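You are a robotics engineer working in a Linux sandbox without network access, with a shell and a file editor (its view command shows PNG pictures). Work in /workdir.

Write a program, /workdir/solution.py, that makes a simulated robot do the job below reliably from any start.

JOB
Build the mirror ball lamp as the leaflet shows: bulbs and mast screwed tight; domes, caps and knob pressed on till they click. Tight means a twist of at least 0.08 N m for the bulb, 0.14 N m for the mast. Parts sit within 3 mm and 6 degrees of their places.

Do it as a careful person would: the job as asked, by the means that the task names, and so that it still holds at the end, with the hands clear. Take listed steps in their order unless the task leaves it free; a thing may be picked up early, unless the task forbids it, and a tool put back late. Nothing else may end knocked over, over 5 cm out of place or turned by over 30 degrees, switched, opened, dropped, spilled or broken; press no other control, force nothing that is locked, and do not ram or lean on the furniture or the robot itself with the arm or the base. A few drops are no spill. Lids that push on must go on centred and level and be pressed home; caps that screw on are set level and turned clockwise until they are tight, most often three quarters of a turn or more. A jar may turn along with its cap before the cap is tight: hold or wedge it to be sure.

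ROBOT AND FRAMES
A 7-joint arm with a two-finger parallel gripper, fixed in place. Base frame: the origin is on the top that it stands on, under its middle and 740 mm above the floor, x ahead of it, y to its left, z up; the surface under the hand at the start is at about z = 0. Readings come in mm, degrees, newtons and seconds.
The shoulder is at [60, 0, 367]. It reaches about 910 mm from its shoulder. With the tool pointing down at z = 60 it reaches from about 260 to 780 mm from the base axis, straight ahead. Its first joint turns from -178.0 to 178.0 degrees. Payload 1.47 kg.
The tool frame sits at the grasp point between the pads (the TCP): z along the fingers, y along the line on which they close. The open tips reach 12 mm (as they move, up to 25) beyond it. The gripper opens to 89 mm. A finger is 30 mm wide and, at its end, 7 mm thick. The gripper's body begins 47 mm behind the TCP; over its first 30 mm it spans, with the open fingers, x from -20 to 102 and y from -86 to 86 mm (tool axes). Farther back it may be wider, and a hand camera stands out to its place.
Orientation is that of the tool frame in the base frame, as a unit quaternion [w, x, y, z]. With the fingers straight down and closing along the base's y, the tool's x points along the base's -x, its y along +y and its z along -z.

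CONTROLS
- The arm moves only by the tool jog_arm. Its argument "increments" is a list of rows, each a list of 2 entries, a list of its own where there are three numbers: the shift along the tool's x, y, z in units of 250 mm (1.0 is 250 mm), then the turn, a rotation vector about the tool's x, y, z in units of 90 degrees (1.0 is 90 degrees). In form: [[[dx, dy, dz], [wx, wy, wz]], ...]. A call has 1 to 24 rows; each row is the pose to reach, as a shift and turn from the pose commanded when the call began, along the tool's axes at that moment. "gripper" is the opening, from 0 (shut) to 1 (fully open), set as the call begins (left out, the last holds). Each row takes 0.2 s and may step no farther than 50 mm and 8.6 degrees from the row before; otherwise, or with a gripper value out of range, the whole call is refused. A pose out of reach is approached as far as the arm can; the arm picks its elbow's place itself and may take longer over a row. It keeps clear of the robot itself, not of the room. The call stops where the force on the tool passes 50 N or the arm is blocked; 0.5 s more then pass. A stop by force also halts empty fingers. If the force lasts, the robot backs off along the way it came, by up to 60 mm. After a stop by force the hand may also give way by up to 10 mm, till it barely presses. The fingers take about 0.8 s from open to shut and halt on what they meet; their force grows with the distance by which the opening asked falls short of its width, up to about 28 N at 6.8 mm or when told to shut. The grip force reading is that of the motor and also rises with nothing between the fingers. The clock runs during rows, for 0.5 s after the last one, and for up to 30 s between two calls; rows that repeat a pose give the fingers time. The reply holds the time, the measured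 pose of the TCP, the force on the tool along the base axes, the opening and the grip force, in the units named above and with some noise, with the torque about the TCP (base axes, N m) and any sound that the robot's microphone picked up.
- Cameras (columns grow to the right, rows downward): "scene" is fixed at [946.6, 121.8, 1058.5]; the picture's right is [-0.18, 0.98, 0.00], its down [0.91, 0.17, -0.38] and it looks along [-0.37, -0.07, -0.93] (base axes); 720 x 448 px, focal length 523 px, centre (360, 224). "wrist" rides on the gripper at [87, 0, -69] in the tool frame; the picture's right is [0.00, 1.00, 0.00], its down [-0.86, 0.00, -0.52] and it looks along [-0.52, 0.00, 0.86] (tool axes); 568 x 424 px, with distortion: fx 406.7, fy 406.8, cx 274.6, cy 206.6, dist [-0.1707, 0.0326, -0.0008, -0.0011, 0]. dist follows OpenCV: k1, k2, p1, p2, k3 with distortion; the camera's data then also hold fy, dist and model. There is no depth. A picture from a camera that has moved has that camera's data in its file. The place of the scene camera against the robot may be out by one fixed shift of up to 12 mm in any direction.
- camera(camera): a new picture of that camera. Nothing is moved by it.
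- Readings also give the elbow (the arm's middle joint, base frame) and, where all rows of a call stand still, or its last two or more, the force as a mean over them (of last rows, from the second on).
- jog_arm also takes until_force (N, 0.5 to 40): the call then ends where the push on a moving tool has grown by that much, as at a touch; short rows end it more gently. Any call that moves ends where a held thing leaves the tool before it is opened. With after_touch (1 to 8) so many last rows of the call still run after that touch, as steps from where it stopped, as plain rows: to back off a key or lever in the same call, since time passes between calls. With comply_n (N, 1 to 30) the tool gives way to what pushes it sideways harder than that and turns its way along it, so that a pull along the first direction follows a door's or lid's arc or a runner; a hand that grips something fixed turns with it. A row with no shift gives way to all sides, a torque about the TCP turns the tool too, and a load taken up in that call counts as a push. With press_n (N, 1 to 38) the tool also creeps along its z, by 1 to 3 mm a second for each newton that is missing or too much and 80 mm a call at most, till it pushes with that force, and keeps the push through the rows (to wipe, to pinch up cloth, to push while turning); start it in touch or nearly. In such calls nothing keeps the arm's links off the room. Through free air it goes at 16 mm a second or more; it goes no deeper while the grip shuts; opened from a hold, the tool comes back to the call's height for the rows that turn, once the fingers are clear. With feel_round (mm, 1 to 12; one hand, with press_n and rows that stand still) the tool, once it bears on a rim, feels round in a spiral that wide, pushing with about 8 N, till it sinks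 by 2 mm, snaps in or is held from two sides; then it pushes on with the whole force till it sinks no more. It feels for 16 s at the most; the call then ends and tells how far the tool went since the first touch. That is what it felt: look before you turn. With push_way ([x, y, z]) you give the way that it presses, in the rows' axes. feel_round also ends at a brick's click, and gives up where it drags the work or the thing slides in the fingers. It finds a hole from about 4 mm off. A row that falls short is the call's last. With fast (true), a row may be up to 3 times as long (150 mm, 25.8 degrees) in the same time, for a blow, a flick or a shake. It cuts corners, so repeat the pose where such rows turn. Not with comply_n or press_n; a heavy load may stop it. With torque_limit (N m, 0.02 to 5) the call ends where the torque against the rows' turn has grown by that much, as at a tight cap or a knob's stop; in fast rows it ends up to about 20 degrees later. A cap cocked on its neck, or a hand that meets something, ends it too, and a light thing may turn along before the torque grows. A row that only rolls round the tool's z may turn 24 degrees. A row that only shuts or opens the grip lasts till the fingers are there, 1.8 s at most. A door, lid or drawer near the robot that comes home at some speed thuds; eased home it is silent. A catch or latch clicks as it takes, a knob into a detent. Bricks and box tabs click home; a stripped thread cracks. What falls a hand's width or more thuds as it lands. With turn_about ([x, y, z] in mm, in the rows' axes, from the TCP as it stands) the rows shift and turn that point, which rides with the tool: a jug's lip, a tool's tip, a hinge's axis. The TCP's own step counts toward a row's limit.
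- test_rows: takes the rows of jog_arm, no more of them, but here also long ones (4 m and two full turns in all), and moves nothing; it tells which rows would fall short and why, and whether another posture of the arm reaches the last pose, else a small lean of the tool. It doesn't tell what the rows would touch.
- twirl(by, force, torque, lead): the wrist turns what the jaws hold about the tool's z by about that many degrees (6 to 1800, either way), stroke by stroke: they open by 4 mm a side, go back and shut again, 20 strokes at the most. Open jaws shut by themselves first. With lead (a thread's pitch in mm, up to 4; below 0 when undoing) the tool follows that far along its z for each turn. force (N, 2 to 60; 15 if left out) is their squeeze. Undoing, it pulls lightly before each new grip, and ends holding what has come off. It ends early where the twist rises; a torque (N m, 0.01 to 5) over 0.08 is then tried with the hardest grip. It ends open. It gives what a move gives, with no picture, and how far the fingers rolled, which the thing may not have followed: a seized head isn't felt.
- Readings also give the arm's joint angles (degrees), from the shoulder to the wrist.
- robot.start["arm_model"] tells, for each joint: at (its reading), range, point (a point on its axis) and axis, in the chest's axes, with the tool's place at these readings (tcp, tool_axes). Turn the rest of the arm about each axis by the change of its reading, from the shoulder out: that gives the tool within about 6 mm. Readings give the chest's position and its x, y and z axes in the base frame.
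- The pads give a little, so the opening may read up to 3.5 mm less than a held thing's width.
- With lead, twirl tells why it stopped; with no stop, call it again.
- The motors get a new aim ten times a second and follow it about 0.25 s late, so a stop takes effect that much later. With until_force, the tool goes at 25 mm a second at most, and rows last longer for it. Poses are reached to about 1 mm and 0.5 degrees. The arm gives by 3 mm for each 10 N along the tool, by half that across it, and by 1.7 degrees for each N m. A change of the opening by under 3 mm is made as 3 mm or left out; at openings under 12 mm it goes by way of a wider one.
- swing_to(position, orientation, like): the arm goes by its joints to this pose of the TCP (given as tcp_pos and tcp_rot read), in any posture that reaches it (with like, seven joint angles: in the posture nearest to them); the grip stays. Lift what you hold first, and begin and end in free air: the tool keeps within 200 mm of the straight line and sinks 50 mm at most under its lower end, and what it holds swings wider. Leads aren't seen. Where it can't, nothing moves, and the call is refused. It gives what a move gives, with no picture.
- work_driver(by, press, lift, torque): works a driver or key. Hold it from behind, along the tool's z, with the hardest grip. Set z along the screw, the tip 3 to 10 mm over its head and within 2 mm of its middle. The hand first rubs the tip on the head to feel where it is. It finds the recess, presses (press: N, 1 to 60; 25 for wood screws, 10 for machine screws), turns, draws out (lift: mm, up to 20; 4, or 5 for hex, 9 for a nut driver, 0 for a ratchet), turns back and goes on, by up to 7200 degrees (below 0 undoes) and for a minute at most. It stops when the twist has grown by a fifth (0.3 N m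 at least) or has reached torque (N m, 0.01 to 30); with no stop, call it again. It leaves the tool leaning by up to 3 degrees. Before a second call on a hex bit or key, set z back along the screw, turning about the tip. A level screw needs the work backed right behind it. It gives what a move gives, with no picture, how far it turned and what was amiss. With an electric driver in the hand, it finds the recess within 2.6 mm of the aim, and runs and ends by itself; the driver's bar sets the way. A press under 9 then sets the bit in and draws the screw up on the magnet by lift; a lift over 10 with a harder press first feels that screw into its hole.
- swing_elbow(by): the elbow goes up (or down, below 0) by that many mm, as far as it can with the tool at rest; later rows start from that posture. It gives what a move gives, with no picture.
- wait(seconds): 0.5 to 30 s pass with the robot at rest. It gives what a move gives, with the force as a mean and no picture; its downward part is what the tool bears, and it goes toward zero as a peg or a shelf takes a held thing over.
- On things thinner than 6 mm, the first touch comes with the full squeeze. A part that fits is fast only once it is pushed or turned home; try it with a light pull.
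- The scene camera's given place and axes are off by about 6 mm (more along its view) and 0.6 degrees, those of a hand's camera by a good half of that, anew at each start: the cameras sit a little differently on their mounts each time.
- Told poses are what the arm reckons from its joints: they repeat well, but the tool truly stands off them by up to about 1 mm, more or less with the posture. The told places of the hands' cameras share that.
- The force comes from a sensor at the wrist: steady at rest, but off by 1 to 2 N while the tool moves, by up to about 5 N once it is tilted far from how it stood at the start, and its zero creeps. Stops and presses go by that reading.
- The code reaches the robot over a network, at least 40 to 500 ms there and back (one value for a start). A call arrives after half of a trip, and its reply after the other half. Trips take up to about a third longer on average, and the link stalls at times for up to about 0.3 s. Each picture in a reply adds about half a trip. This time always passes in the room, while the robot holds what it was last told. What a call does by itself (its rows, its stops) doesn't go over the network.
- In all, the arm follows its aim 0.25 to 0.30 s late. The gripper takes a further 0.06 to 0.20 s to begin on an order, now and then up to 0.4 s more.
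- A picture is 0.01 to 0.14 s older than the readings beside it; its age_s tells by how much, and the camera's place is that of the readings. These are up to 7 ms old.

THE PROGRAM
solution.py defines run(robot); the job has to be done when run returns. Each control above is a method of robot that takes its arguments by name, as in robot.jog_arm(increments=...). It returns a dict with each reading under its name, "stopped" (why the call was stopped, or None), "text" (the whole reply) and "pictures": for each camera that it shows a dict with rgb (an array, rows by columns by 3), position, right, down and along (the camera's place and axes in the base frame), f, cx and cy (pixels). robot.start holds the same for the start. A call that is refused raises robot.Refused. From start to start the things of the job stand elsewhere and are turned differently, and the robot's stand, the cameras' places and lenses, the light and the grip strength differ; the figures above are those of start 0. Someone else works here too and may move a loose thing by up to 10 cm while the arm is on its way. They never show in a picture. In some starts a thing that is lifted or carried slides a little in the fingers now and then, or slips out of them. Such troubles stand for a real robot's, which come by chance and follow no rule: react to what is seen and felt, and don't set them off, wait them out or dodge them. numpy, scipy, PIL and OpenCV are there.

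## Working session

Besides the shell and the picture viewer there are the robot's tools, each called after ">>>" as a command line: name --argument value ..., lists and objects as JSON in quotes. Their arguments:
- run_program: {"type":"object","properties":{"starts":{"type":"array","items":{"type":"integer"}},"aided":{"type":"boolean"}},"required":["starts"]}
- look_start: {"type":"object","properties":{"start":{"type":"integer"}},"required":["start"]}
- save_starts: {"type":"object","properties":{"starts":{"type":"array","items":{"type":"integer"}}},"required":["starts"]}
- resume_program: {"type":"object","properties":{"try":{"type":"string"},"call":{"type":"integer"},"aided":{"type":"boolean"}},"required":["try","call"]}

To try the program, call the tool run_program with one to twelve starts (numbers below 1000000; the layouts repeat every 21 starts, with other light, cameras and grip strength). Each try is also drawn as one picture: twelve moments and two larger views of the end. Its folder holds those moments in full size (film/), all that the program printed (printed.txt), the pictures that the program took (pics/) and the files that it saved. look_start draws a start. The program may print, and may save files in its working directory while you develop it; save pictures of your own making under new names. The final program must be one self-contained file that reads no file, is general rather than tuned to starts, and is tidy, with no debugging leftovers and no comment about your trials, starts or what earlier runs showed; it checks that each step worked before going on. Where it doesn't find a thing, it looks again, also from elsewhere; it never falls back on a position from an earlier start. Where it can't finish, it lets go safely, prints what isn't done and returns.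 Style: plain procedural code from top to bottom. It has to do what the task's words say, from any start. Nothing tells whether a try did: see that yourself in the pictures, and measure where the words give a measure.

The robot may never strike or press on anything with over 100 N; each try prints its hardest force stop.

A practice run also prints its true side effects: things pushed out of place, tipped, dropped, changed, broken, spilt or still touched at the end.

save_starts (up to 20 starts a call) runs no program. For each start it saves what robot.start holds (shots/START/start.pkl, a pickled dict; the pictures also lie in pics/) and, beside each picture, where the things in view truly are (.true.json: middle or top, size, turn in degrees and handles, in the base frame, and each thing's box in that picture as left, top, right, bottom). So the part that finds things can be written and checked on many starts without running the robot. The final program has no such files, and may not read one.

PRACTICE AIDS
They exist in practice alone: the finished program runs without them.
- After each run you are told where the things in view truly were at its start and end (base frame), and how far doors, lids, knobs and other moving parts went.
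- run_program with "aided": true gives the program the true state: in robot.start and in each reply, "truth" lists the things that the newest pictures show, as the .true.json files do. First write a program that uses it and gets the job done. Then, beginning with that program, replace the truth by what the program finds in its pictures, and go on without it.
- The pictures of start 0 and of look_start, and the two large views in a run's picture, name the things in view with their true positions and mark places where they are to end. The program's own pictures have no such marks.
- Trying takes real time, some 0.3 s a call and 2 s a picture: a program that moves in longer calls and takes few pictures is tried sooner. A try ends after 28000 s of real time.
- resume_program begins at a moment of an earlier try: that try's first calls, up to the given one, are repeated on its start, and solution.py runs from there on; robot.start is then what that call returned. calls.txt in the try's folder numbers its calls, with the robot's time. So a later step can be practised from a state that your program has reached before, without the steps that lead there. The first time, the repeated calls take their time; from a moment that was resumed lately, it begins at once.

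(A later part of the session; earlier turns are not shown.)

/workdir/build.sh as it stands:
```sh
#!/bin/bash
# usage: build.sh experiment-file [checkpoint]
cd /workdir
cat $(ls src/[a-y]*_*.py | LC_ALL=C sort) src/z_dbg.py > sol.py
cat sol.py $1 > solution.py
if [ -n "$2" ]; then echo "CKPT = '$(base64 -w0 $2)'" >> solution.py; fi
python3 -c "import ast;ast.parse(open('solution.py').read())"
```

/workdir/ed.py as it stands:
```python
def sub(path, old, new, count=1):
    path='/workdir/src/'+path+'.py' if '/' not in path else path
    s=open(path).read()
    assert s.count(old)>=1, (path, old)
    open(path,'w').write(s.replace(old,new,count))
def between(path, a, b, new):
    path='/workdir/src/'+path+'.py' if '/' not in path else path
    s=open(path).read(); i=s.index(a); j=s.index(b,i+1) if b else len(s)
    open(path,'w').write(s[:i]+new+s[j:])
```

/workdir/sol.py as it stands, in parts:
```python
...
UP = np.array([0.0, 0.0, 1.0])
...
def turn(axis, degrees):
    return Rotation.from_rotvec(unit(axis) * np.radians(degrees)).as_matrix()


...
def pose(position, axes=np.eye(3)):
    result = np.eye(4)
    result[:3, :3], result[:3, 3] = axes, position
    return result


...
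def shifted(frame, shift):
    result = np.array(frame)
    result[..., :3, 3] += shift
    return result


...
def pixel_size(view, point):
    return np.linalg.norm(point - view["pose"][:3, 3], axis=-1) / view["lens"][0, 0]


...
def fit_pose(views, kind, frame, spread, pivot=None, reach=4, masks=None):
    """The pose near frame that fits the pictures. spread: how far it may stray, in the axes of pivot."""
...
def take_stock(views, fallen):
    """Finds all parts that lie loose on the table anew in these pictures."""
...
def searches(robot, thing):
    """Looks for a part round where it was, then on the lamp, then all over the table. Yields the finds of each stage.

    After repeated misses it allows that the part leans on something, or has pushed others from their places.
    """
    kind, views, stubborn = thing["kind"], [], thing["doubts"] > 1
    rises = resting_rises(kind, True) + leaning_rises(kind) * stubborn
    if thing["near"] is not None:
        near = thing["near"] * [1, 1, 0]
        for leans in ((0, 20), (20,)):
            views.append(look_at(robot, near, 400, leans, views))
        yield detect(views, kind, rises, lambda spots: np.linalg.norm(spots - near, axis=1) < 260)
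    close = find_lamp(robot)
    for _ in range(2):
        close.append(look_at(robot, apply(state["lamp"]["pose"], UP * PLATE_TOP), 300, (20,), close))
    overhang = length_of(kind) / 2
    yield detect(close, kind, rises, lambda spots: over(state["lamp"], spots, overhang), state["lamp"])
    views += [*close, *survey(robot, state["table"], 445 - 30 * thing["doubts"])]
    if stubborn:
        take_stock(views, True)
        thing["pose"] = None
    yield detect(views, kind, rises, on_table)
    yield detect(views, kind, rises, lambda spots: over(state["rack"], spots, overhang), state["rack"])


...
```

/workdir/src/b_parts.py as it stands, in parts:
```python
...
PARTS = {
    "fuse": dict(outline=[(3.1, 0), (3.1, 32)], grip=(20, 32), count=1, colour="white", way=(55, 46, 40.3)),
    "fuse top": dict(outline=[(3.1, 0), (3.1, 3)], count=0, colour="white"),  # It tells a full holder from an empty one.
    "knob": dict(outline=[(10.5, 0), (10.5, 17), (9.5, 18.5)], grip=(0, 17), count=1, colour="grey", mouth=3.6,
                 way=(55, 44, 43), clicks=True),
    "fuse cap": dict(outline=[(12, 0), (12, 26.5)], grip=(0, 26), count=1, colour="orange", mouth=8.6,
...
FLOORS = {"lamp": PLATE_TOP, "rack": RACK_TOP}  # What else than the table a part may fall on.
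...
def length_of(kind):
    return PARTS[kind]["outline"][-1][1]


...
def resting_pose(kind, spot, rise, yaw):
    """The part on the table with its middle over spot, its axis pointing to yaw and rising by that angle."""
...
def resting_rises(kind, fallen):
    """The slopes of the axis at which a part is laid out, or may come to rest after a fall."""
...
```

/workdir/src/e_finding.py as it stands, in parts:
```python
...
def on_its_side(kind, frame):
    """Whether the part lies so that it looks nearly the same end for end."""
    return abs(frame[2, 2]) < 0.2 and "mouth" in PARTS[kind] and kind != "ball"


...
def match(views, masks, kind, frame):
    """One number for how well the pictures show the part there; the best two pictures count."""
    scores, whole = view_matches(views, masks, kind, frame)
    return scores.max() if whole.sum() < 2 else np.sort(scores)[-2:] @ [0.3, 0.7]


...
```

```bash
cd /workdir; sed -n 125,259p src/e_finding.py; sed -n 1,12p src/g_looking.py
```

```text
    pixels, spots = pixels[wanted(spots)], spots[wanted(spots)]
    layers = [*np.moveaxis(cv2.GaussianBlur(view["grain"], (0, 0), 0.6 * stride), 2, 0), cv2.blur(colour, (3, 3)), 1]
    border = 250
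    across, slanting, colour, visible = (np.pad(layer * ~hidden, border).astype(np.float32).ravel() for layer in layers)
    place = np.array([1, hidden.shape[1] + 2 * border])  # From a pixel to its place in these flat layers.
    yaws = [0] if abs(rise) == 90 else np.linspace(0, 360, int(max(length_of(kind), 44) * 0.55), endpoint=False)
    frames = [shifted(resting_pose(kind, (0, 0), rise, yaw), UP * floor) for yaw in yaws]
    scores, best_yaws = np.full(len(pixels), -np.inf), np.zeros(len(pixels))
    tiles = pixels // 96 @ [1, 100]
    for tile in np.unique(tiles):
        inside = np.flatnonzero(tiles == tile)
        spot, starts = spots[inside].mean(axis=0), (pixels[inside, None] + border) @ place
        middle = project(view, spot)
        for yaw, frame in zip(yaws, frames):
            spacing = (length_of(kind) + 2 * radius_of(kind)) / 22
            points, tangents, inner = edges_of(kind, shifted(frame, spot * [1, 1, 0]), view, spacing)
            edges, normals = edge_pixels(view, points, tangents)
            edges, inner = (starts + np.rint(part - middle).astype(int).clip(-border, border) @ place
                            for part in (edges, project(view, inner[::2])))
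            along = across[edges] @ doubled(normals)[:, 0] + slanting[edges] @ doubled(normals)[:, 1]
            score = (1.5 * along / (visible[edges].sum(axis=1) + 0.2 * len(points))
                     + 0.6 * colour[inner].sum(axis=1) / (visible[inner].sum(axis=1) + 0.1 * len(points)))
            better = score > scores[inside]
            scores[inside[better]], best_yaws[inside[better]] = score[better], yaw
    found = []
    while len(scores) and scores.max() > 0.6 and len(found) < (12 if floor else 3) + PARTS[kind]["count"]:
        best = scores.argmax()
        found.append((scores[best], shifted(resting_pose(kind, spots[best], rise, best_yaws[best]), UP * floor)))
        scores[np.linalg.norm(spots - spots[best], axis=1) < max(radius_of(kind), length_of(kind) / 3)] = 0
    return found


def share_in_view(view, hidden, kind, frame):
    return shown(view, project(view, edges_of(kind, frame, view, 1.5)[0]), hidden).mean()


def on_its_side(kind, frame):
    """Whether the part lies so that it looks nearly the same end for end."""
    return abs(frame[2, 2]) < 0.2 and "mouth" in PARTS[kind] and kind != "ball"


def ball_axis(views, masks, frame):
    """The axis of the ball, which may rest at any slope.

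    The joints between its mirrors run round the axis and along it; at the end with the stem no table shows.
    """
    middle, radius = apply(frame, UP * BALL_MIDDLE), radius_of("ball")
    heights, yaws = np.linspace(1, -1, 1400), 137.508 * np.arange(1400)
    ways = np.array([heading(yaw) * np.sqrt(1 - height ** 2) + UP * height for yaw, height in zip(yaws, heights)])
    axes, scores = ways[heights > 0], 0
    for view, hidden in zip(views, masks):
        facing = ways[(ways @ unit(view["pose"][:3, 3] - middle) > 0.5) & shown(view, project(view, middle + radius * ways), hidden)]
        spots = np.tile(facing, (len(axes), 1))
        round_it = np.cross(np.repeat(axes, len(facing), axis=0), spots)
        for tangents in (round_it, np.cross(round_it, spots)):
            pixels, normals = edge_pixels(view, middle + radius * spots, tangents)
            agree = ramp((sample(view["grain"], pixels) * doubled(normals)).sum(axis=1), 0.4, 1)
            scores += agree.reshape(len(axes), len(facing)).sum(axis=1)
    DBG['ball'] = (np.sort(scores)[[-1, 350]], axes[scores.argmax()])  # DBG
    ends = np.outer([1, -1], unit((scores > 0.97 * scores.max()) @ (axes * np.sign(axes @ axes[scores.argmax()])[:, None])))
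    stems = 0.1 * ends @ frame[:3, 2] - 9 * (ends[:, 2] < -0.7)
    for view, hidden in zip(views, masks):
        pixels = project(view, middle + ends * (length_of("ball") - BALL_MIDDLE - 3))
        free = shown(view, pixels, hidden | cover(view, np.array([[*middle, radius]])))
        stems += free * (1 - 2 * sample(view["colours"]["table"], pixels))
    DBG['stems'] = stems  # DBG
    return UP if ends[stems.argmax(), 2] > 0.97 else ends[stems.argmax()]


def fit_resting(views, masks, kind, frame, either_way=True):
    """Fits a part that rests on the table, or less evenly on something else. Tells how well the pictures show it."""
    if kind == "ball":
        frame = pose(apply(frame, UP * BALL_MIDDLE), axes_from(ball_axis(views, masks, frame))) @ pose(-UP * BALL_MIDDLE)
    middle, upright, rise = middle_of(kind, frame), abs(frame[2, 2]) > 0.95, 90 - angle_between(frame[:3, 2], UP)
    pivot = pose(middle, np.eye(3) if upright else axes_from(UP, frame[:3, 2]))
    spread = [6, 6, 0.2, 0.3, 0.3, 0.01] if upright else [6, 6, 0.2, 0.01, 3 if kind == "bulb" else 0.3, 10]
    raised = (frame - resting_pose(kind, middle, rise, 0))[2, 3]
    leaning = kind != "ball" and np.abs(np.subtract(resting_rises(kind, True), rise)).min() > (13 if kind == "bulb" else 5)
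    if raised > 9 or leaning:
        spread = np.maximum(spread, [0, 0, 3, 6 * upright, 6, 0])
    else:
        frame = shifted(frame, -UP * raised)
    size = min(pixel_size(view, pivot[:3, 3]) for view in views)
    ways = [frame]
    if either_way and on_its_side(kind, frame):
        ways += [frame @ pose([0, 0, length_of(kind) * share], turn([1, 0, 0], 180)) for share in (0.92, 1, 1.08)]
    ways = [fit_pose(views, kind, way, spread, pivot, np.clip(4 / size, 3, 9), masks) for way in ways]
    return max([(way, match(views, masks, kind, way)) for way in ways], key=lambda fit: fit[1])


def view_matches(views, masks, kind, frame):
    """How well each picture shows the part there, and in which it is wholly in view. A mere speck counts less."""
    edges, colour, share = np.array([likeness(view, kind, frame, mask) for view, mask in zip(views, masks)]).T
    outlines = [cv2.convexHull(project(view, edges_of(kind, frame, view, 1.5)[0]).astype(np.float32)) for view in views]
    size = ramp(np.array([cv2.arcLength(outline, True) for outline in outlines]), -25, 45)
    return edges * (0.4 + 0.6 * ramp(colour, 0.2, 0.8)) * ramp(share, 0.2, 0.8) * size, share > 0.7


def match(views, masks, kind, frame):
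    """One number for how well the pictures show the part there; the best two pictures count."""
    scores, whole = view_matches(views, masks, kind, frame)
    return scores.max() if whole.sum() < 2 else np.sort(scores)[-2:] @ [0.3, 0.7]


def detect(views, kind, rises, wanted, base=None):
    """The poses at which the pictures show parts of this kind apart from the known things, with their match.

    They rest at these rises on the table, or on the lamp or the rack if that is given as their base.
    What only a few of the pictures show counts less.
    """
    floor = FLOORS[base["kind"]] if base else 0.0
    masks = [view["hidden"] | silhouettes(view, obstacles([base]) + [STAND], 2) for view in views]
    rough = [guess for view, mask in zip(views, masks) for rise in rises
             for guess in scan(view, kind, rise, floor, mask, wanted)]
    middles, axes = (np.array([point_of(frame) for _, frame in rough]).reshape(-1, 3)
                     for point_of in (functools.partial(middle_of, kind), lambda frame: frame[:3, 2]))
    alike = (np.linalg.norm(middles[:, None] - middles, axis=2) < 6) & (angle_between(axes[:, None], axes) < 20)
    fitted, tried = [], []
    for i in np.argsort(-0.08 * np.minimum(alike.sum(axis=1), 4) - [score for score, _ in rough]):
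        if len(tried) <= (12 if base else 2) * len(rises) + 3 * PARTS[kind]["count"] and not alike[i, tried].any():
            tried.append(i)
            shares = np.array([share_in_view(view, mask, kind, rough[i][1]) for view, mask in zip(views, masks)])
            seeing = [(views[k], masks[k]) for k in np.argsort(-shares, kind="stable") if shares[k] > 0.3]
            if seeing:
                frame, score = fit_resting(*zip(*seeing[:3]), kind, rough[i][1])
                scores, whole = view_matches(*zip(*seeing), kind, frame)
                fitted.append((frame, score * (1 - 0.4 * (whole & (scores < score / 2)).sum() / max(whole.sum(), 1))))
    found = []
    for frame, score in sorted(fitted, key=lambda fit: -fit[1]):
        core = place_balls(frame[None], part_balls(kind) * [1, 1, 1, 0.5])
        if clearance(core, obstacles() + [dict(kind=kind, pose=other) for other, _ in found], table=False)[0] > -2:
            found.append((frame, score))
    return found


# ---------------------------------------------------------------- looking

SEARCH_ORDER = ["blue dome", "green dome", "yellow dome", "red dome", "ball", "fuse cap", "collar", "top cap", "mast",
                "bulb", "reflector", "knob", "fuse"]
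CONVINCING = {"lamp": 0.15, "rack": 0.6, "leaflet": 0.31}  # The least support at which a big thing counts as found.


def take_view(robot):
    """A picture of the hand's camera, with the hand and what it holds masked."""
    picture = robot.camera(camera="wrist")["pictures"]["wrist"]
    dbg_picture(picture)  # DBG
    return make_view(picture, "wrist", place_balls(state["tool"][None], loaded_hand())[0])
```

```bash
cd /workdir; cat src/i_handling.py
```

```text
# ---------------------------------------------------------------- taking, holding and setting down

def refit_rack(view, fuse):
    """Fits the rack anew to this picture. Tells whether it is seen about where it was, with the fuse in it."""
    rack = state["rack"]["pose"]
    hidden = mask_before(view, rack[:3, 3], [fuse])
    rack = fit_pose([view], "rack", rack, [3, 3, 0.7, 0.1, 0.1, 1], pose(rack[:3, 3]), 7, [hidden])
    dbg('rack', (rack - state["rack"]["pose"])[:3, 3], np.array(likeness(view, "rack", rack, hidden)))  # DBG
    if likeness(view, "rack", rack, hidden)[0] < 0.4:
        return False
    state["rack"]["pose"] = rack
    place_fuse()
    fitted = fit_pose([view], "fuse", fuse["pose"], [0.7, 0.7, 0.7, 2, 2, 0.01], None, 4, [hidden])
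    dbg('fuse', (fitted - fuse["pose"])[:3, 3], np.array(likeness(view, "fuse", fitted, hidden)))  # DBG
    fuse["racked"] = likeness(view, "fuse", fitted, hidden)[0] > 0.15
    return fuse["racked"]


def refit(views, thing, either_way=False):
    """Fits a part that lies loose anew to these pictures. Tells whether it is seen about where it was."""
    kind = thing["kind"]
    frame, score = fit_loose(views, thing, thing["pose"], either_way)
    dbg('refit', kind, middle_of(kind, frame) - middle_of(kind, thing["pose"]), 'turn', angle_between(frame[:3, 2], thing["pose"][:3, 2]), 'score', score, 'of', thing["match"], 'err', dbg_error(kind, frame))  # DBG
    if score < (0.77 - 0.12 * thing["doubts"]) * PARTS[kind].get("faint", thing["match"]):
        return False
    thing["pose"] = frame
    return True


def inspect(robot, thing):
    """Looks down on a loose part from two sides, which shows best whether it is there and which end is which."""
    DBG['tag'] = 'ends ' + thing['kind']  # DBG
    if not refit(look_closely(robot, middle_of(thing["kind"], thing["pose"])), thing, True):
        thing["doubts"] = min(thing["doubts"] + 1, 3)
        lose(thing)
        raise Trouble(f"the {thing['kind']} is not where it was")
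    thing["ends_known"] = True


def refit_held(view):
    """Measures how the held part sits between the fingers. Gives how far its foot is from where it was thought."""
    kind, before = state["held"]["kind"], view["tool"] @ state["in_hand"]
    pivot = pose(grip_point(kind, before), view["tool"][:3, :3])
    wide = radius_of(kind) > state["width"] / 2 + 4
    hidden = cover(view, place_balls(view["tool"][None], hand_balls(state["width"]))[0]) & wide
    down = -UP @ view["tool"][:3, :3] * [1, 0, 1]
    frame = fit_pose([view], kind, before, [2, 0.5, 2, 0.5, 0.7, 0.5], pivot, 8, [hidden])
    fits = [(likeness(view, kind, frame, hidden)[0] + 0.12, frame)]
    for slide, swung in ((0, 0), (5, 0), (10, 0), (2, -10), (2, 10), (2, -25), (2, 25)):
        guess = nudged(pivot, np.r_[slide * down, 0, swung, 0])
        frame = fit_pose([view], kind, guess @ inverse(pivot) @ before, [3, 0.5, 3, 0.7, 4, 0.7], guess, 12, [hidden])
        fits.append((likeness(view, kind, frame, hidden)[0] - abs(swung) / 400, frame))
    edges, frame = max(fits, key=lambda fit: fit[0])
    sight, moved = unit(pivot[:3, 3] - view["pose"][:3, 3]), grip_point(kind, frame) - pivot[:3, 3]
    frame = shifted(frame, -sight * (moved @ sight) * ramp(np.linalg.norm(np.cross(moved, sight)), 4, 1.5))
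    dbg('held', kind, 'foot', (frame - before)[:3, 3], 'turn', angle_between(frame[:3, 2], before[:3, 2]), np.array([f[0] for f in fits]), 'err', dbg_error(kind, frame))  # DBG
    if edges < 0.4:
        raise Trouble(f"the {kind} does not sit between the fingers as it should")
    state["in_hand"] = inverse(view["tool"]) @ frame
    return np.linalg.norm((frame - before)[:3, 3])


def seated_match(view, kind, seat):
    """How well the picture shows such a part at this seat on the lamp."""
    frame = state["lamp"]["pose"] @ seat
    hidden = mask_before(view, middle_of(kind, frame), [seated(kind, seat[:2, 3])])
    if kind == "fuse":
        kind, frame = "fuse top", shifted(frame, UP * (length_of("fuse") - length_of("fuse top")))
    fitted = fit_pose([view], kind, frame, [0.7, 0.7, 0.7, 1, 1, 0.01], None, 4, [hidden])
    edges, colour, share = likeness(view, kind, fitted, hidden)
    dbg('seated', kind, (fitted - frame)[:3, 3], np.array([edges, colour, share]), 'err', dbg_error(kind, frame))  # DBG
    return edges * ramp(colour, 0, 0.3) * ramp(share, 0.15, 0.35) * (np.linalg.norm((fitted - frame)[:3, 3]) < 3)


def seen_seated(robot, kind, seat):
    """Whether such a part is at this seat on the lamp, seen from here or else from two other sides."""
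    DBG['tag'] = 'after ' + kind  # DBG
    views = [take_view(robot)]
    while True:
        if refit_lamp(views[-1]) is False:
            find_lamp(robot)
        if seated_match(views[-1], kind, seat) > (0.3 if kind == "fuse" else 0.45):
            return True
        if len(views) == 3:
            return False
        views.append(look_at(robot, middle_of(kind, state["lamp"]["pose"] @ seat), 220, (20, 35), views))


def check_seated(robot, thing):
    if not seen_seated(robot, thing["kind"], thing["seat"]):
        lose(thing)
        raise Trouble(f"the {thing['kind']} is not seen in its place")


def draw_back(robot):
    jog(robot, shifted(state["tool"], -BACK * state["tool"][:3, 2]), step=15)


def reach_in(robot, target):
    """Brings the open fingers round a part, gently."""
    settle(robot, shifted(target, -30 * target[:3, 2]), 0.5)
    if jog(robot, target, step=5, until_force=6)["stopped"] and np.linalg.norm((state["tool"] - target)[:3, 3]) > 2:
        raise Trouble("the fingers met something on their way to the part")


def approach(robot, thing, behind):
    """Takes the hand to this posture behind a part, and makes sure that the part is still there."""
    travel(robot, behind)
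    before, tool = thing["pose"], state["tool"]
    DBG['tag'] = 'pre ' + thing['kind']  # DBG
    if thing["seat"] is not None:
        check_seated(robot, thing)
    elif thing["racked"]:
        if not refit_rack(take_view(robot), thing):
            find_rack(robot)
            raise Trouble("the fuse is not where it was")
    elif not refit([take_view(robot)], thing):
        inspect(robot, thing)
    moved = np.linalg.norm(grip_point(thing["kind"], thing["pose"]) - grip_point(thing["kind"], before))
    if moved > 7 or angle_between(thing["pose"][:3, 2], before[:3, 2]) > 30:
        raise Trouble(f"the {thing['kind']} lies otherwise than it seemed")
    if np.abs(state["tool"] - tool).max() > 1:
        travel(robot, behind)


def grasp(robot, plan):
    """Shuts the fingers on a part as planned. Gives the force and torque that were read just before."""
    thing, kind = plan["thing"], plan["thing"]["kind"]
    set_opening(robot, plan["opening"])
    approach(robot, thing, plan["behind"])
    target = thing["pose"] @ plan["grasp"]
    try:
        reach_in(robot, target)
        unloaded = rest(robot)
        if plan["width"] < THIN and abs(thing["pose"][2, 2]) < 0.5:
            jog(robot, shifted(target, -UP * 5), step=1, until_force=3)
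            ease(robot, unloaded[0], 1)
            dbg('touched', (state["tool"] - target)[:3, 3], state["force"] - unloaded[0])  # DBG
        set_opening(robot, 0)
        dbg('grip', kind, state["width"], 'expected', plan["width"], 'F', state["force"])  # DBG
        if abs(state["width"] - plan["width"]) > max(3.6, 0.07 * plan["width"]):
            set_opening(robot, plan["opening"])
            raise Trouble(f"the fingers did not close on the {kind}")
    except Trouble:
        draw_back(robot)
        state["shunned"].append(plan["behind"])
        if thing["seat"] is None and not thing["racked"]:
            lose(thing)
        raise
    state.update(held=thing, in_hand=inverse(state["tool"]) @ target @ inverse(plan["grip"]))
    state["in_hand"][1, 3] = inverse(plan["grip"])[1, 3]
    return unloaded


def take(robot, plan):
    """Takes a loose part as planned and lifts it."""
    grasp(robot, plan)
    plan["thing"]["racked"] = False
    move(robot, shifted(state["tool"], plan["lift"]), step=15)


def aim(place):
    """The tool's pose that stands the held part at this place, with the least turn from how the tool is now."""
    part = state["tool"] @ state["in_hand"]
    return pose(place[:3, 3], swing_onto(part[:3, 2], place[:3, 2]) @ part[:3, :3]) @ inverse(state["in_hand"])


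def rate_carry(places, lift):
    return rate_places(state["held"], inverse(state["in_hand"]), state["width"], shifted(places, UP * 2), lift)


def carry(robot, places, lift):
    """Carries the held part to this lift above the easiest of these places, and gives that place."""
    joints, costs = rate_carry(places, lift)
    costs += np.abs(joints[:, 1] - state["joints"]).max(axis=1) / 400
    dbg('carry', costs.min())  # DBG
    if not np.isfinite(costs.min()):
        raise Trouble(f"there is no way to set the {state['held']['kind']} down")
    travel(robot, joints[costs.argmin(), 1])
    return places[costs.argmin()]


def let_go(robot):
    """Opens the fingers and draws back."""
    state["held"] = None
    set_opening(robot, max(state["width"] + 11, 16))
    draw_back(robot)


def put_down(robot, places):
    """Sets the held part down on the table at one of these places."""
    place = carry(robot, places, LIFT)
    DBG['tag'] = 'put ' + state['held']['kind']  # DBG
    try:
        refit_held(take_view(robot))
    except Trouble as trouble:
        print(trouble)
    unloaded = rest(robot)[0]
    thing = state["held"]
    if jog(robot, aim(shifted(place, UP * 25)), step=5, until_force=6)["stopped"]:
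        ease(robot, unloaded, 1)
    for _ in range(3):
        height = thing["pose"][2, 3]
        jog(robot, aim(shifted(place, -UP * 8)), step=2, until_force=5)
        ease(robot, unloaded, 1)
        if not place[2, 3] + 5 < thing["pose"][2, 3] < height - 1:
            break
    dbg('put', thing['kind'], (thing["pose"] - place)[:3, 3], state["force"] - unloaded)  # DBG
    let_go(robot)
    thing["pose"] = shifted(place, (thing["pose"] - place)[:3, 3] * [1, 1, 0])


def put_aside(robot):
    """Frees the hand: the part goes to a free spot on the table, standing or lying as suits the grip.

    If neither does, it is let go from fingers that point straight down, as low over the table as can be.
    """
    thing = state["held"]
    rises = resting_rises(thing["kind"], True)[:1 if thing["kind"] in ("bulb", "mast") else 2]
    places = np.vstack([places_on_table(thing, rise) for rise in rises])
    if not np.isfinite(rate_carry(places, LIFT)[1].min()):
        height = loaded_hand()[:, 2:].sum(axis=1).max() + 1
        places = spun([pose(spot + UP * height, turn([0, 1, 0], 180)) for spot in free_spots(thing)]) @ state["in_hand"]
    put_down(robot, places)
```

```bash
cd /workdir; cat src/j_building.py; cat stress.py; cat rep.py
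```

```text
# ---------------------------------------------------------------- setting parts on the lamp

SCREWED = ("bulb", "mast")
MAST_TWIST = 0.26  # N m, well over what counts as tight.


def fetch(robot, kind, spot):
    """Takes a part of this kind in a grip that serves to set it on the lamp."""
    for moves in range(5):
        if all(thing["pose"] is None for thing in loose(kind)):
            find_part(robot, loose(kind)[0])
        things = [thing for thing in loose(kind) if thing["pose"] is not None]
        things = [thing for thing in things if strayed(thing)] or things
        reachable = [thing for thing in things if distance_out(thing) < OUT_OF_REACH]
        for thing in reachable:
            if not thing["ends_known"]:
                inspect(robot, thing)
        plan = cheapest(plan_grasp(thing, *places_on_lamp(kind, spot)) for thing in reachable if not toppled_ball(thing))
        dbg('=====', kind, plan_text(plan), distance_out(things[0]))  # DBG
        easy = EASY + 6 * moves
        if plan["cost"] < easy or not rearrange(robot, reachable, plan["cost"] - 2, easy):
            if plan is not NO_PLAN:
                return take(robot, plan)
            if distance_out(things[0]) > WITHIN_REACH and kind != "mast" and loose("mast"):
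                rake_in(robot, things[0])
            elif not clear_round(robot, things[0]):
                break
    lose(things[0])
    raise Trouble(f"there is no way to take the {kind}")


def foot_height():
    return apply(inverse(state["lamp"]["pose"]), state["held"]["pose"][:3, 3])[2]


def press(robot, force, **options):
    """Pushes straight down with this force."""
    way = (-UP @ state["tool"][:3, :3]).tolist()
    return note(robot.jog_arm(increments=[[[0, 0, 0], [0, 0, 0]]] * 8, press_n=force, push_way=way, **options))


def holds_fast(robot, unloaded):
    """Tries the held part with a light pull. Tells whether the lamp holds it."""
    ease(robot, unloaded, 1)
    height = foot_height()
    for _ in range(10):
        if foot_height() > height + 3 or (state["force"] - unloaded)[2] < -3:
            break
        jog(robot, shifted(state["tool"], UP * 0.8), hold=1)
    fast = (state["force"] - unloaded)[2] < -3
    dbg('pull', foot_height() - height, state["force"] - unloaded, 'fast', fast)  # DBG
    ease(robot, unloaded)
    return fast


def lower(robot, unloaded):
    """Lowers the held part onto its place, feeling for the way where it meets a rim. Tells whether it went on.

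    A bulb is in its socket as soon as it is low enough, unless it was dragged aside and so tilted in the fingers.
    """
    bulb, start = state["held"]["kind"] == "bulb", state["tool"]
    meets, low, end = PARTS[state["held"]["kind"]]["way"]
    bottom, enough, felt = low - 6 * (low < end + 10), low + min(meets - low, 12) / 2, False
    for _ in range(8):
        height = foot_height()
        stopped = jog(robot, shifted(state["tool"], UP * (bottom - height)), step=2 if meets < low + 30 else 4,
                      until_force=6)["stopped"]
        ease(robot, unloaded, 2 * bool(stopped))
        dbg('down', foot(), state["force"] - unloaded)  # DBG
        if not stopped or foot_height() < (enough if bulb else low + 2):
            break
        if foot_height() > height - 1:
            if felt:
                break
            if foot_height() < low + 7 and holds_fast(robot, unloaded):
                return True
            felt = press(robot, 8, feel_round=4)
            ease(robot, unloaded, 2)
            dbg('felt', foot(), state["force"] - unloaded)  # DBG
    return foot_height() < enough and not (bulb and np.linalg.norm((state["tool"] - start)[:2, 3]) > 3)


def click(robot, unloaded):
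    """Presses the held part on, harder and harder, till a light pull shows that it is fast."""
    for force in (15, 24, 33):
        press(robot, force)
        dbg('press', force, foot(), state["force"] - unloaded)  # DBG
        if holds_fast(robot, unloaded):
            return True
    return False


def leave_on_lamp(robot, spot, height):
    """Lets the held part go, and notes it as sitting at this height."""
    thing = state["held"]
    let_go(robot)
    thing["seat"] = pose([*spot, height])
    set_lamp(state["lamp"]["pose"])


def hover(robot, spot):
    """Brings the held part close over its place, with the lamp and the part's seat in the fingers freshly measured."""
    kind, looked = state["held"]["kind"], False
    for _ in range(5):
        carry(robot, *places_on_lamp(kind, spot))
        DBG['tag'] = 'hover ' + kind  # DBG
        view = take_view(robot)
        seen = refit_lamp(view)
        if seen is False or seen is None and not looked:
            find_lamp(robot)
            looked = True
        elif refit_held(view) < 6:
            return settle(robot, aim(state["lamp"]["pose"] @ pose([*spot, PARTS[kind]["way"][0] + 7])))
    raise Trouble(f"the {kind} can't be brought over its place")


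def set_on(robot, spot):
    """Carries the held part to the lamp, sets it on its place and lets it go."""
    kind = state["held"]["kind"]
    meets, low, end = PARTS[kind]["way"]
    for _ in range(3):
        hover(robot, spot)
        unloaded = rest(robot)[0]
        if lower(robot, unloaded) and (not PARTS[kind].get("clicks") or click(robot, unloaded)):
            break
        lifted = shifted(state["tool"], UP * (meets + 30 - foot_height()))
        if jog(robot, lifted, step=2 if meets < low + 30 else 4, until_force=6)["stopped"] and holds_fast(robot, unloaded):
            break
    else:
        raise Trouble(f"the {kind} does not go on")
    leave_on_lamp(robot, spot, low if kind in SCREWED else end)


def press_again(robot, thing):
    """Takes a part that sits on its place and presses it till it is fast."""
    plan = plan_grasp(thing, spun(thing["pose"]), LIFT)
    if plan is NO_PLAN:
        raise Trouble(f"there is no way to press the {thing['kind']} on")
    fast = click(robot, grasp(robot, plan)[0])
    leave_on_lamp(robot, thing["seat"][:2, 3], thing["seat"][2, 3])
    if not fast:
        raise Trouble(f"the {thing['kind']} does not click")


def twirl_from_above(robot, thing, height, **options):
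    """Takes a loosely set part from above, with the finger tips at this height of it, and screws it in."""
    width = 2 * radius_of(thing["kind"], height + 3)
    grasps = spun(pose([0, 0, height + tip_depth(width)], turn([0, 1, 0], 180)))
    joints, costs = rate(thing["pose"] @ grasps, width, width + 14, obstacles([thing]), UP * 40)
    if not np.isfinite(costs.min()):
        raise Trouble(f"there is no way to turn the {thing['kind']}")
    best = (costs + np.abs(joints[:, 2] - state["joints"]).max(axis=1) / 400).argmin()
    set_opening(robot, width + 14)
    approach(robot, thing, joints[best, 2])
    try:
        reach_in(robot, thing["pose"] @ grasps[best])
        top = state["tool"][2, 3]  # DBG
        reply = note(robot.twirl(**options))
        dbg('twirled', top - state["tool"][2, 3])  # DBG
    finally:
        draw_back(robot)
    thing["seat"][2, 3] = PARTS[thing["kind"]]["way"][2]
    set_lamp(state["lamp"]["pose"])
    return reply


def screw_bulb(robot, bulb):
    reply = twirl_from_above(robot, bulb, 28.5, by=1800, force=15, torque=0.2, lead=3)
    if "torque asked for" not in str(reply["stopped"]):
        raise Trouble("the bulb did not become tight")


def tighten_nut(robot, mast):
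    """One stroke on the mast's nut, in small steps that feel the twist. Tells whether it became tight."""
    plan = plan_grasp(mast, spun(mast["pose"]), LIFT, MAST_NUT)
    dbg('nut', plan_text(plan))  # DBG
    if plan is NO_PLAN:
        raise Trouble("there is no way to take the mast's nut")
    force, torque = grasp(robot, plan)
    twist, axis = 0.0, mast["pose"][:3, 3]
    for _ in range(14):
        ahead = pose(axis, turn(UP, -8)) @ pose(-axis) @ state["tool"]
        if twist > MAST_TWIST or clearance(place_balls(ahead[None], hand_balls(plan["width"] + 11)), obstacles())[0] < 2:
            break
        row = [[0, 0, 0], (-UP @ state["tool"][:3, :3] * 3 / 90).tolist()]
        note(robot.jog_arm(increments=[row] * 3, turn_about=apply(inverse(state["tool"]), axis).tolist()))
        twist = (state["torque"] - torque + np.cross((state["tool"][:3, 3] - axis) / 1000, state["force"] - force))[2]
        dbg('twist', twist, state["force"] - force)  # DBG
    leave_on_lamp(robot, STUD, mast["seat"][2, 3])
    return twist > MAST_TWIST


def screw_mast(robot, mast):
    """Runs the mast down by its rod, then tightens it by its nut."""
    twirl_from_above(robot, mast, 135, by=1440, force=15, lead=1)
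    if not any(tighten_nut(robot, mast) for _ in range(3)):
        raise Trouble("the mast did not become tight")


def fell_home(robot, thing, spot):
    """Whether a part that was lost near its place is seen to sit on it."""
    kind = thing["kind"]
    if np.linalg.norm((thing["near"] - apply(state["lamp"]["pose"], [*spot, 0]))[:2]) < 40 and not seated(kind, spot):
        for height in PARTS[kind]["way"][2:0:-1][:1 + (kind in SCREWED)]:
            if seen_seated(robot, kind, pose([*spot, height])):
                thing["seat"] = pose([*spot, height])
                set_lamp(state["lamp"]["pose"])
                return True
    return False


def do_step(robot, kind, spot):
    """One step of the leaflet. After a trouble it frees the hand, looks again and goes on from where things are."""
    state["shunned"] = []
    dbg_checkpoint(f'before {state.get("done", 0)} {kind}')  # DBG
    for _ in range(20):
        try:
            if thing := state["held"]:
                put_aside(robot)
                lose(thing)
            for thing in loose():
                lost = thing["pose"] is None and thing["near"] is not None
                if lost and not (thing["kind"] == kind and fell_home(robot, thing, spot)):
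                    find_part(robot, thing)
            if not seated(kind, spot):
                fetch(robot, kind, spot)
                set_on(robot, spot)
            elif PARTS[kind].get("clicks"):
                press_again(robot, seated(kind, spot))
            if kind in SCREWED:
                (screw_bulb if kind == "bulb" else screw_mast)(robot, seated(kind, spot))
            check_seated(robot, seated(kind, spot))
            return True
        except (Trouble, robot.Refused) as trouble:
            print(f"{kind}: {trouble}")
            dbg('TROUBLE', trouble)  # DBG
            dbg_checkpoint('trouble')  # DBG
    return False


def stand_clear(robot):
    """Sets down what is still in the hand, straight below if there is no other way, and takes the hand away."""
    try:
        if state["held"]:
            put_aside(robot)
    except (Trouble, robot.Refused) as trouble:
        print(trouble)
    try:
        if state["held"]:
            jog(robot, shifted(state["tool"], -UP * state["tool"][2, 3]), step=5, until_force=5)
            let_go(robot)
        if state["lamp"]["pose"] is not None:
            look_at(robot, apply(state["lamp"]["pose"], UP * 100), 400)
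    except (Trouble, robot.Refused) as trouble:
        print(trouble)


def run(robot):
    robot = Counting(robot)  # DBG
    begin(robot) if not dbg_restore(robot) else note(robot.start)  # DBG:    begin(robot)
    done = state.get("done", 0)  # DBG:    done = 0
    try:
        explore(robot) if 'CKPT' not in globals() else None  # DBG:        explore(robot)
        while done < len(STEPS) and do_step(robot, *STEPS[done]):
            done += 1
            state["done"] = done  # DBG
    except (Trouble, robot.Refused) as trouble:
        print(trouble)
    dbg_checkpoint('end')  # DBG
    stand_clear(robot)
    print("Not done: " + ", ".join(kind for kind, _ in STEPS[done:]) if STEPS[done:] else "The lamp is built.")


import random
real_travel = travel
DROP = dict(armed=False)
def travel(robot, joints):
    thing = state['held']
    if thing and DROP['armed']:
        DROP['armed'] = False
        way = route(state['joints'], joints, 1.0) or route(state['joints'], joints, 0.25)
        if way:
            share = DROP['rng'].uniform(0, 1.5)
            if share > 1 and len(way) > 1:
                follow(robot, way[0]); way = way[1:]; share -= 1
            follow(robot, state['joints'] + min(share, 1) * (way[0] - state['joints']))
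            dbg('DROP', thing['kind'], thing['pose'][:3, 3], 'tilt', angle_between(thing['pose'][:3, 2], UP))
            state['held'] = None
            lose(thing)
            ahead = unit((tool_poses(joints[None])[0] - state['tool'])[:3, 3] * [1, 1, 0]) * 25
            jog(robot, shifted(state['tool'], ahead), step=49, gripper=min(1, (state['width'] + 8) / 89))
            note(robot.wait(seconds=1.5))
            raise Trouble(f"the {thing['kind']} was dropped")
    real_travel(robot, joints)
def run(robot):
    robot = Counting(robot)
    begin(robot) if not dbg_restore(robot) else note(robot.start)
    DROP['rng'] = random.Random(int(abs(robot.start['tcp_pos'][0] * 10 + robot.start['pictures']['scene']['rgb'].sum() % 1000)) if 'CKPT' not in globals() else 1)
    explore(robot) if 'CKPT' not in globals() else None
    failed = []
    for i in range(state.get('done', 0), len(STEPS)):
        state['done'] = i
        DROP['armed'] = DROP['rng'].random() < (0.3 if STEPS[i][0] in ('reflector', 'bulb') or 'dome' in STEPS[i][0] else 0.8)
        if not do_step(robot, *STEPS[i]):
            failed.append(STEPS[i][0]); dbg('TROUBLE FAILED', STEPS[i][0])
            if STEPS[i][0] == 'mast': break
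    dbg_checkpoint('end')
    stand_clear(robot)
    print('failed', failed)
"""rep.py RUN: short report of each start's dbg.txt"""
import sys,glob,re
for d in sorted(glob.glob(f'/workdir/runs/{sys.argv[1]}_start*')):
    try: L=open(d+'/dbg.txt').read().splitlines()
    except OSError: print(d,'no dbg'); continue
    print('##',d.split('/')[-1],L[-1][:40])
    for l in L:
        if re.search(r'TROUBLE|DROP| sweep |thud|crack|refused [012]|force passed|blocked|leant|leans',l): print('  ',l[:150])
    a=[re.findall(r'assign (.*) \[(.*)\]',l)[0] for l in L if ' assign ' in l][:12]
    print('   det',' '.join(k[:4]+':'+(v.split(',')[3 if k in('bulb','reflector') and v.count(',')>2 else 0]) for k,v in a), 'felt',sum(' felt ' in l for l in L))
    p=open(d+'/printed.txt').read().strip().splitlines()
    print('   printed:',[x[:70] for x in p if not any(x.split(': ')[-1] in l for l in L if 'TROUBLE' in l)][-6:])
```

```bash
cd /workdir; export PYTHONPATH=.:$PYTHONPATH; cp -r src bak/src_039; cat ed.py; python3 - <<'EOF'
from ed import *
between('e_finding', '    raised = (frame - resting_pose(kind, middle, rise, 0))[2, 3]', 'def view_matches', '''    raised = (frame - resting_pose(kind, middle, rise, 0))[2, 3]
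    floor = min([0.0, *FLOORS.values()], key=lambda height: abs(height - raised))
    slack = {"ball": 180, "bulb": 13}.get(kind, 5)
    leaning = np.abs(np.subtract(resting_rises(kind, True), rise)).min() > slack
    guesses = [] if leaning else [(shifted(frame, UP * (floor - raised)), spread)]
    if leaning or floor:
        guesses.append((frame, np.maximum(spread, [0, 0, 3, 6 * upright, 6, 0])))
    ways = [np.eye(4)]
    if either_way and on_its_side(kind, frame):
        ways += [pose([0, 0, length_of(kind) * share], turn([1, 0, 0], 180)) for share in (0.92, 1, 1.08)]
    reach, fits = np.clip(4 / min(pixel_size(view, middle) for view in views), 3, 9), []
    for rank, (guess, spread) in enumerate(guesses):
        for way in ways:
            fitted = fit_pose(views, kind, guess @ way, spread, pivot, reach, masks)
            fits.append((fitted, match(views, masks, kind, fitted) - 0.06 * rank))
    return max(fits, key=lambda fit: fit[1])


''')
sub('g_looking', '''    if stubborn:
        take_stock(views, True)''', '''    if stubborn and kind != "fuse":
        take_stock(views, True)''')
sub('i_handling', '''    if score < (0.77 - 0.12 * thing["doubts"]) * PARTS[kind].get("faint", thing["match"]):
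        return False''', '''    usual = 0.4 if kind == "fuse" and abs(frame[2, 2]) > 0.9 else PARTS[kind].get("faint", thing["match"])
    if score < (0.77 - 0.12 * thing["doubts"]) * usual:
        return False''')
EOF
sed -n '/^def fit_resting/,/^def view_matches/p' src/e_finding.py; ./build.sh empty.py; cat smoke2.py | head -60
```

```text
def sub(path, old, new, count=1):
    path='/workdir/src/'+path+'.py' if '/' not in path else path
    s=open(path).read()
    assert s.count(old)>=1, (path, old)
    open(path,'w').write(s.replace(old,new,count))
def between(path, a, b, new):
    path='/workdir/src/'+path+'.py' if '/' not in path else path
    s=open(path).read(); i=s.index(a); j=s.index(b,i+1) if b else len(s)
    open(path,'w').write(s[:i]+new+s[j:])
def fit_resting(views, masks, kind, frame, either_way=True):
    """Fits a part that rests on the table, or less evenly on something else. Tells how well the pictures show it."""
    if kind == "ball":
        frame = pose(apply(frame, UP * BALL_MIDDLE), axes_from(ball_axis(views, masks, frame))) @ pose(-UP * BALL_MIDDLE)
    middle, upright, rise = middle_of(kind, frame), abs(frame[2, 2]) > 0.95, 90 - angle_between(frame[:3, 2], UP)
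    pivot = pose(middle, np.eye(3) if upright else axes_from(UP, frame[:3, 2]))
    spread = [6, 6, 0.2, 0.3, 0.3, 0.01] if upright else [6, 6, 0.2, 0.01, 3 if kind == "bulb" else 0.3, 10]
    raised = (frame - resting_pose(kind, middle, rise, 0))[2, 3]
    floor = min([0.0, *FLOORS.values()], key=lambda height: abs(height - raised))
    slack = {"ball": 180, "bulb": 13}.get(kind, 5)
    leaning = np.abs(np.subtract(resting_rises(kind, True), rise)).min() > slack
    guesses = [] if leaning else [(shifted(frame, UP * (floor - raised)), spread)]
    if leaning or floor:
        guesses.append((frame, np.maximum(spread, [0, 0, 3, 6 * upright, 6, 0])))
    ways = [np.eye(4)]
    if either_way and on_its_side(kind, frame):
        ways += [pose([0, 0, length_of(kind) * share], turn([1, 0, 0], 180)) for share in (0.92, 1, 1.08)]
    reach, fits = np.clip(4 / min(pixel_size(view, middle) for view in views), 3, 9), []
    for rank, (guess, spread) in enumerate(guesses):
        for way in ways:
            fitted = fit_pose(views, kind, guess @ way, spread, pivot, reach, masks)
            fits.append((fitted, match(views, masks, kind, fitted) - 0.06 * rank))
    return max(fits, key=lambda fit: fit[1])


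def view_matches(views, masks, kind, frame):
"""Kinematic dry run with parts in fallen poses."""
import sys
args=sys.argv[1:]; sys.argv=sys.argv[:1]
exec(open('smoke.py').read().replace("S.refit=S.refit_rack=lambda v,t:True","S.refit=S.refit_rack=lambda v,t,*a:True"))
S.dbg=lambda *a: d(*a) if a[0] in('TROUBLE','rearrange','=====') else None
S.look_at=lambda *a:None
def rf(v,t,*a):
    t['pose']=S.shifted(t['pose'],S.UP*(S.resting_pose(t['kind'],(0,0),90-S.angle_between(t['pose'][:3,2],S.UP),0)-t['pose'])[2,3]); return True
S.refit=rf
class Stuck(Exception): pass
def lose(t): raise Stuck()
S.lose=lose
n=int(args[0]); rng=np.random.default_rng(int(args[1]))
CASES=[('fuse',0),('fuse',90),('knob',0),('knob',-90),('fuse cap',0),('fuse cap',-90),('reflector',0),('reflector',-90),('mast',90),('collar',0),('ball',0),('ball',-28),('ball',-28),('ball',55),('ball',55),('top cap',0),('top cap',-90),('red dome',-90)]
for kind,rise in CASES:
    if args[2:] and kind not in args[2:]: continue
    known=setup(n); t0=time.time()
    for t in known: t.update(missed_at=[],near=None,doubts=0,ends_known=True,racked=t['kind']=='fuse')
    r=Fake(); S.note(r.rep()); S.state['swung']=False
    for k,spot in S.STEPS:
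        if k==kind: break
        t=S.loose(k)[0]; t.update(seat=S.pose([*spot,S.PARTS[k]['way'][2]]),racked=False); S.set_lamp(S.state['lamp']['pose'])
    for t in S.loose(kind)[1:]: S.state['things'][:]=[x for x in S.state['things'] if x is not t]
    t=S.loose(kind)[0]; t['racked']=False
    t['pose']=S.resting_pose(kind,S.free_spots(t)[1],rise,rng.uniform(0,360))
    print('##',kind,rise,flush=True)
    try: ok=S.do_step(r,kind,spot)
    except Stuck: ok='stuck'
    print('   ->',ok,round(time.time()-t0),flush=True)
```

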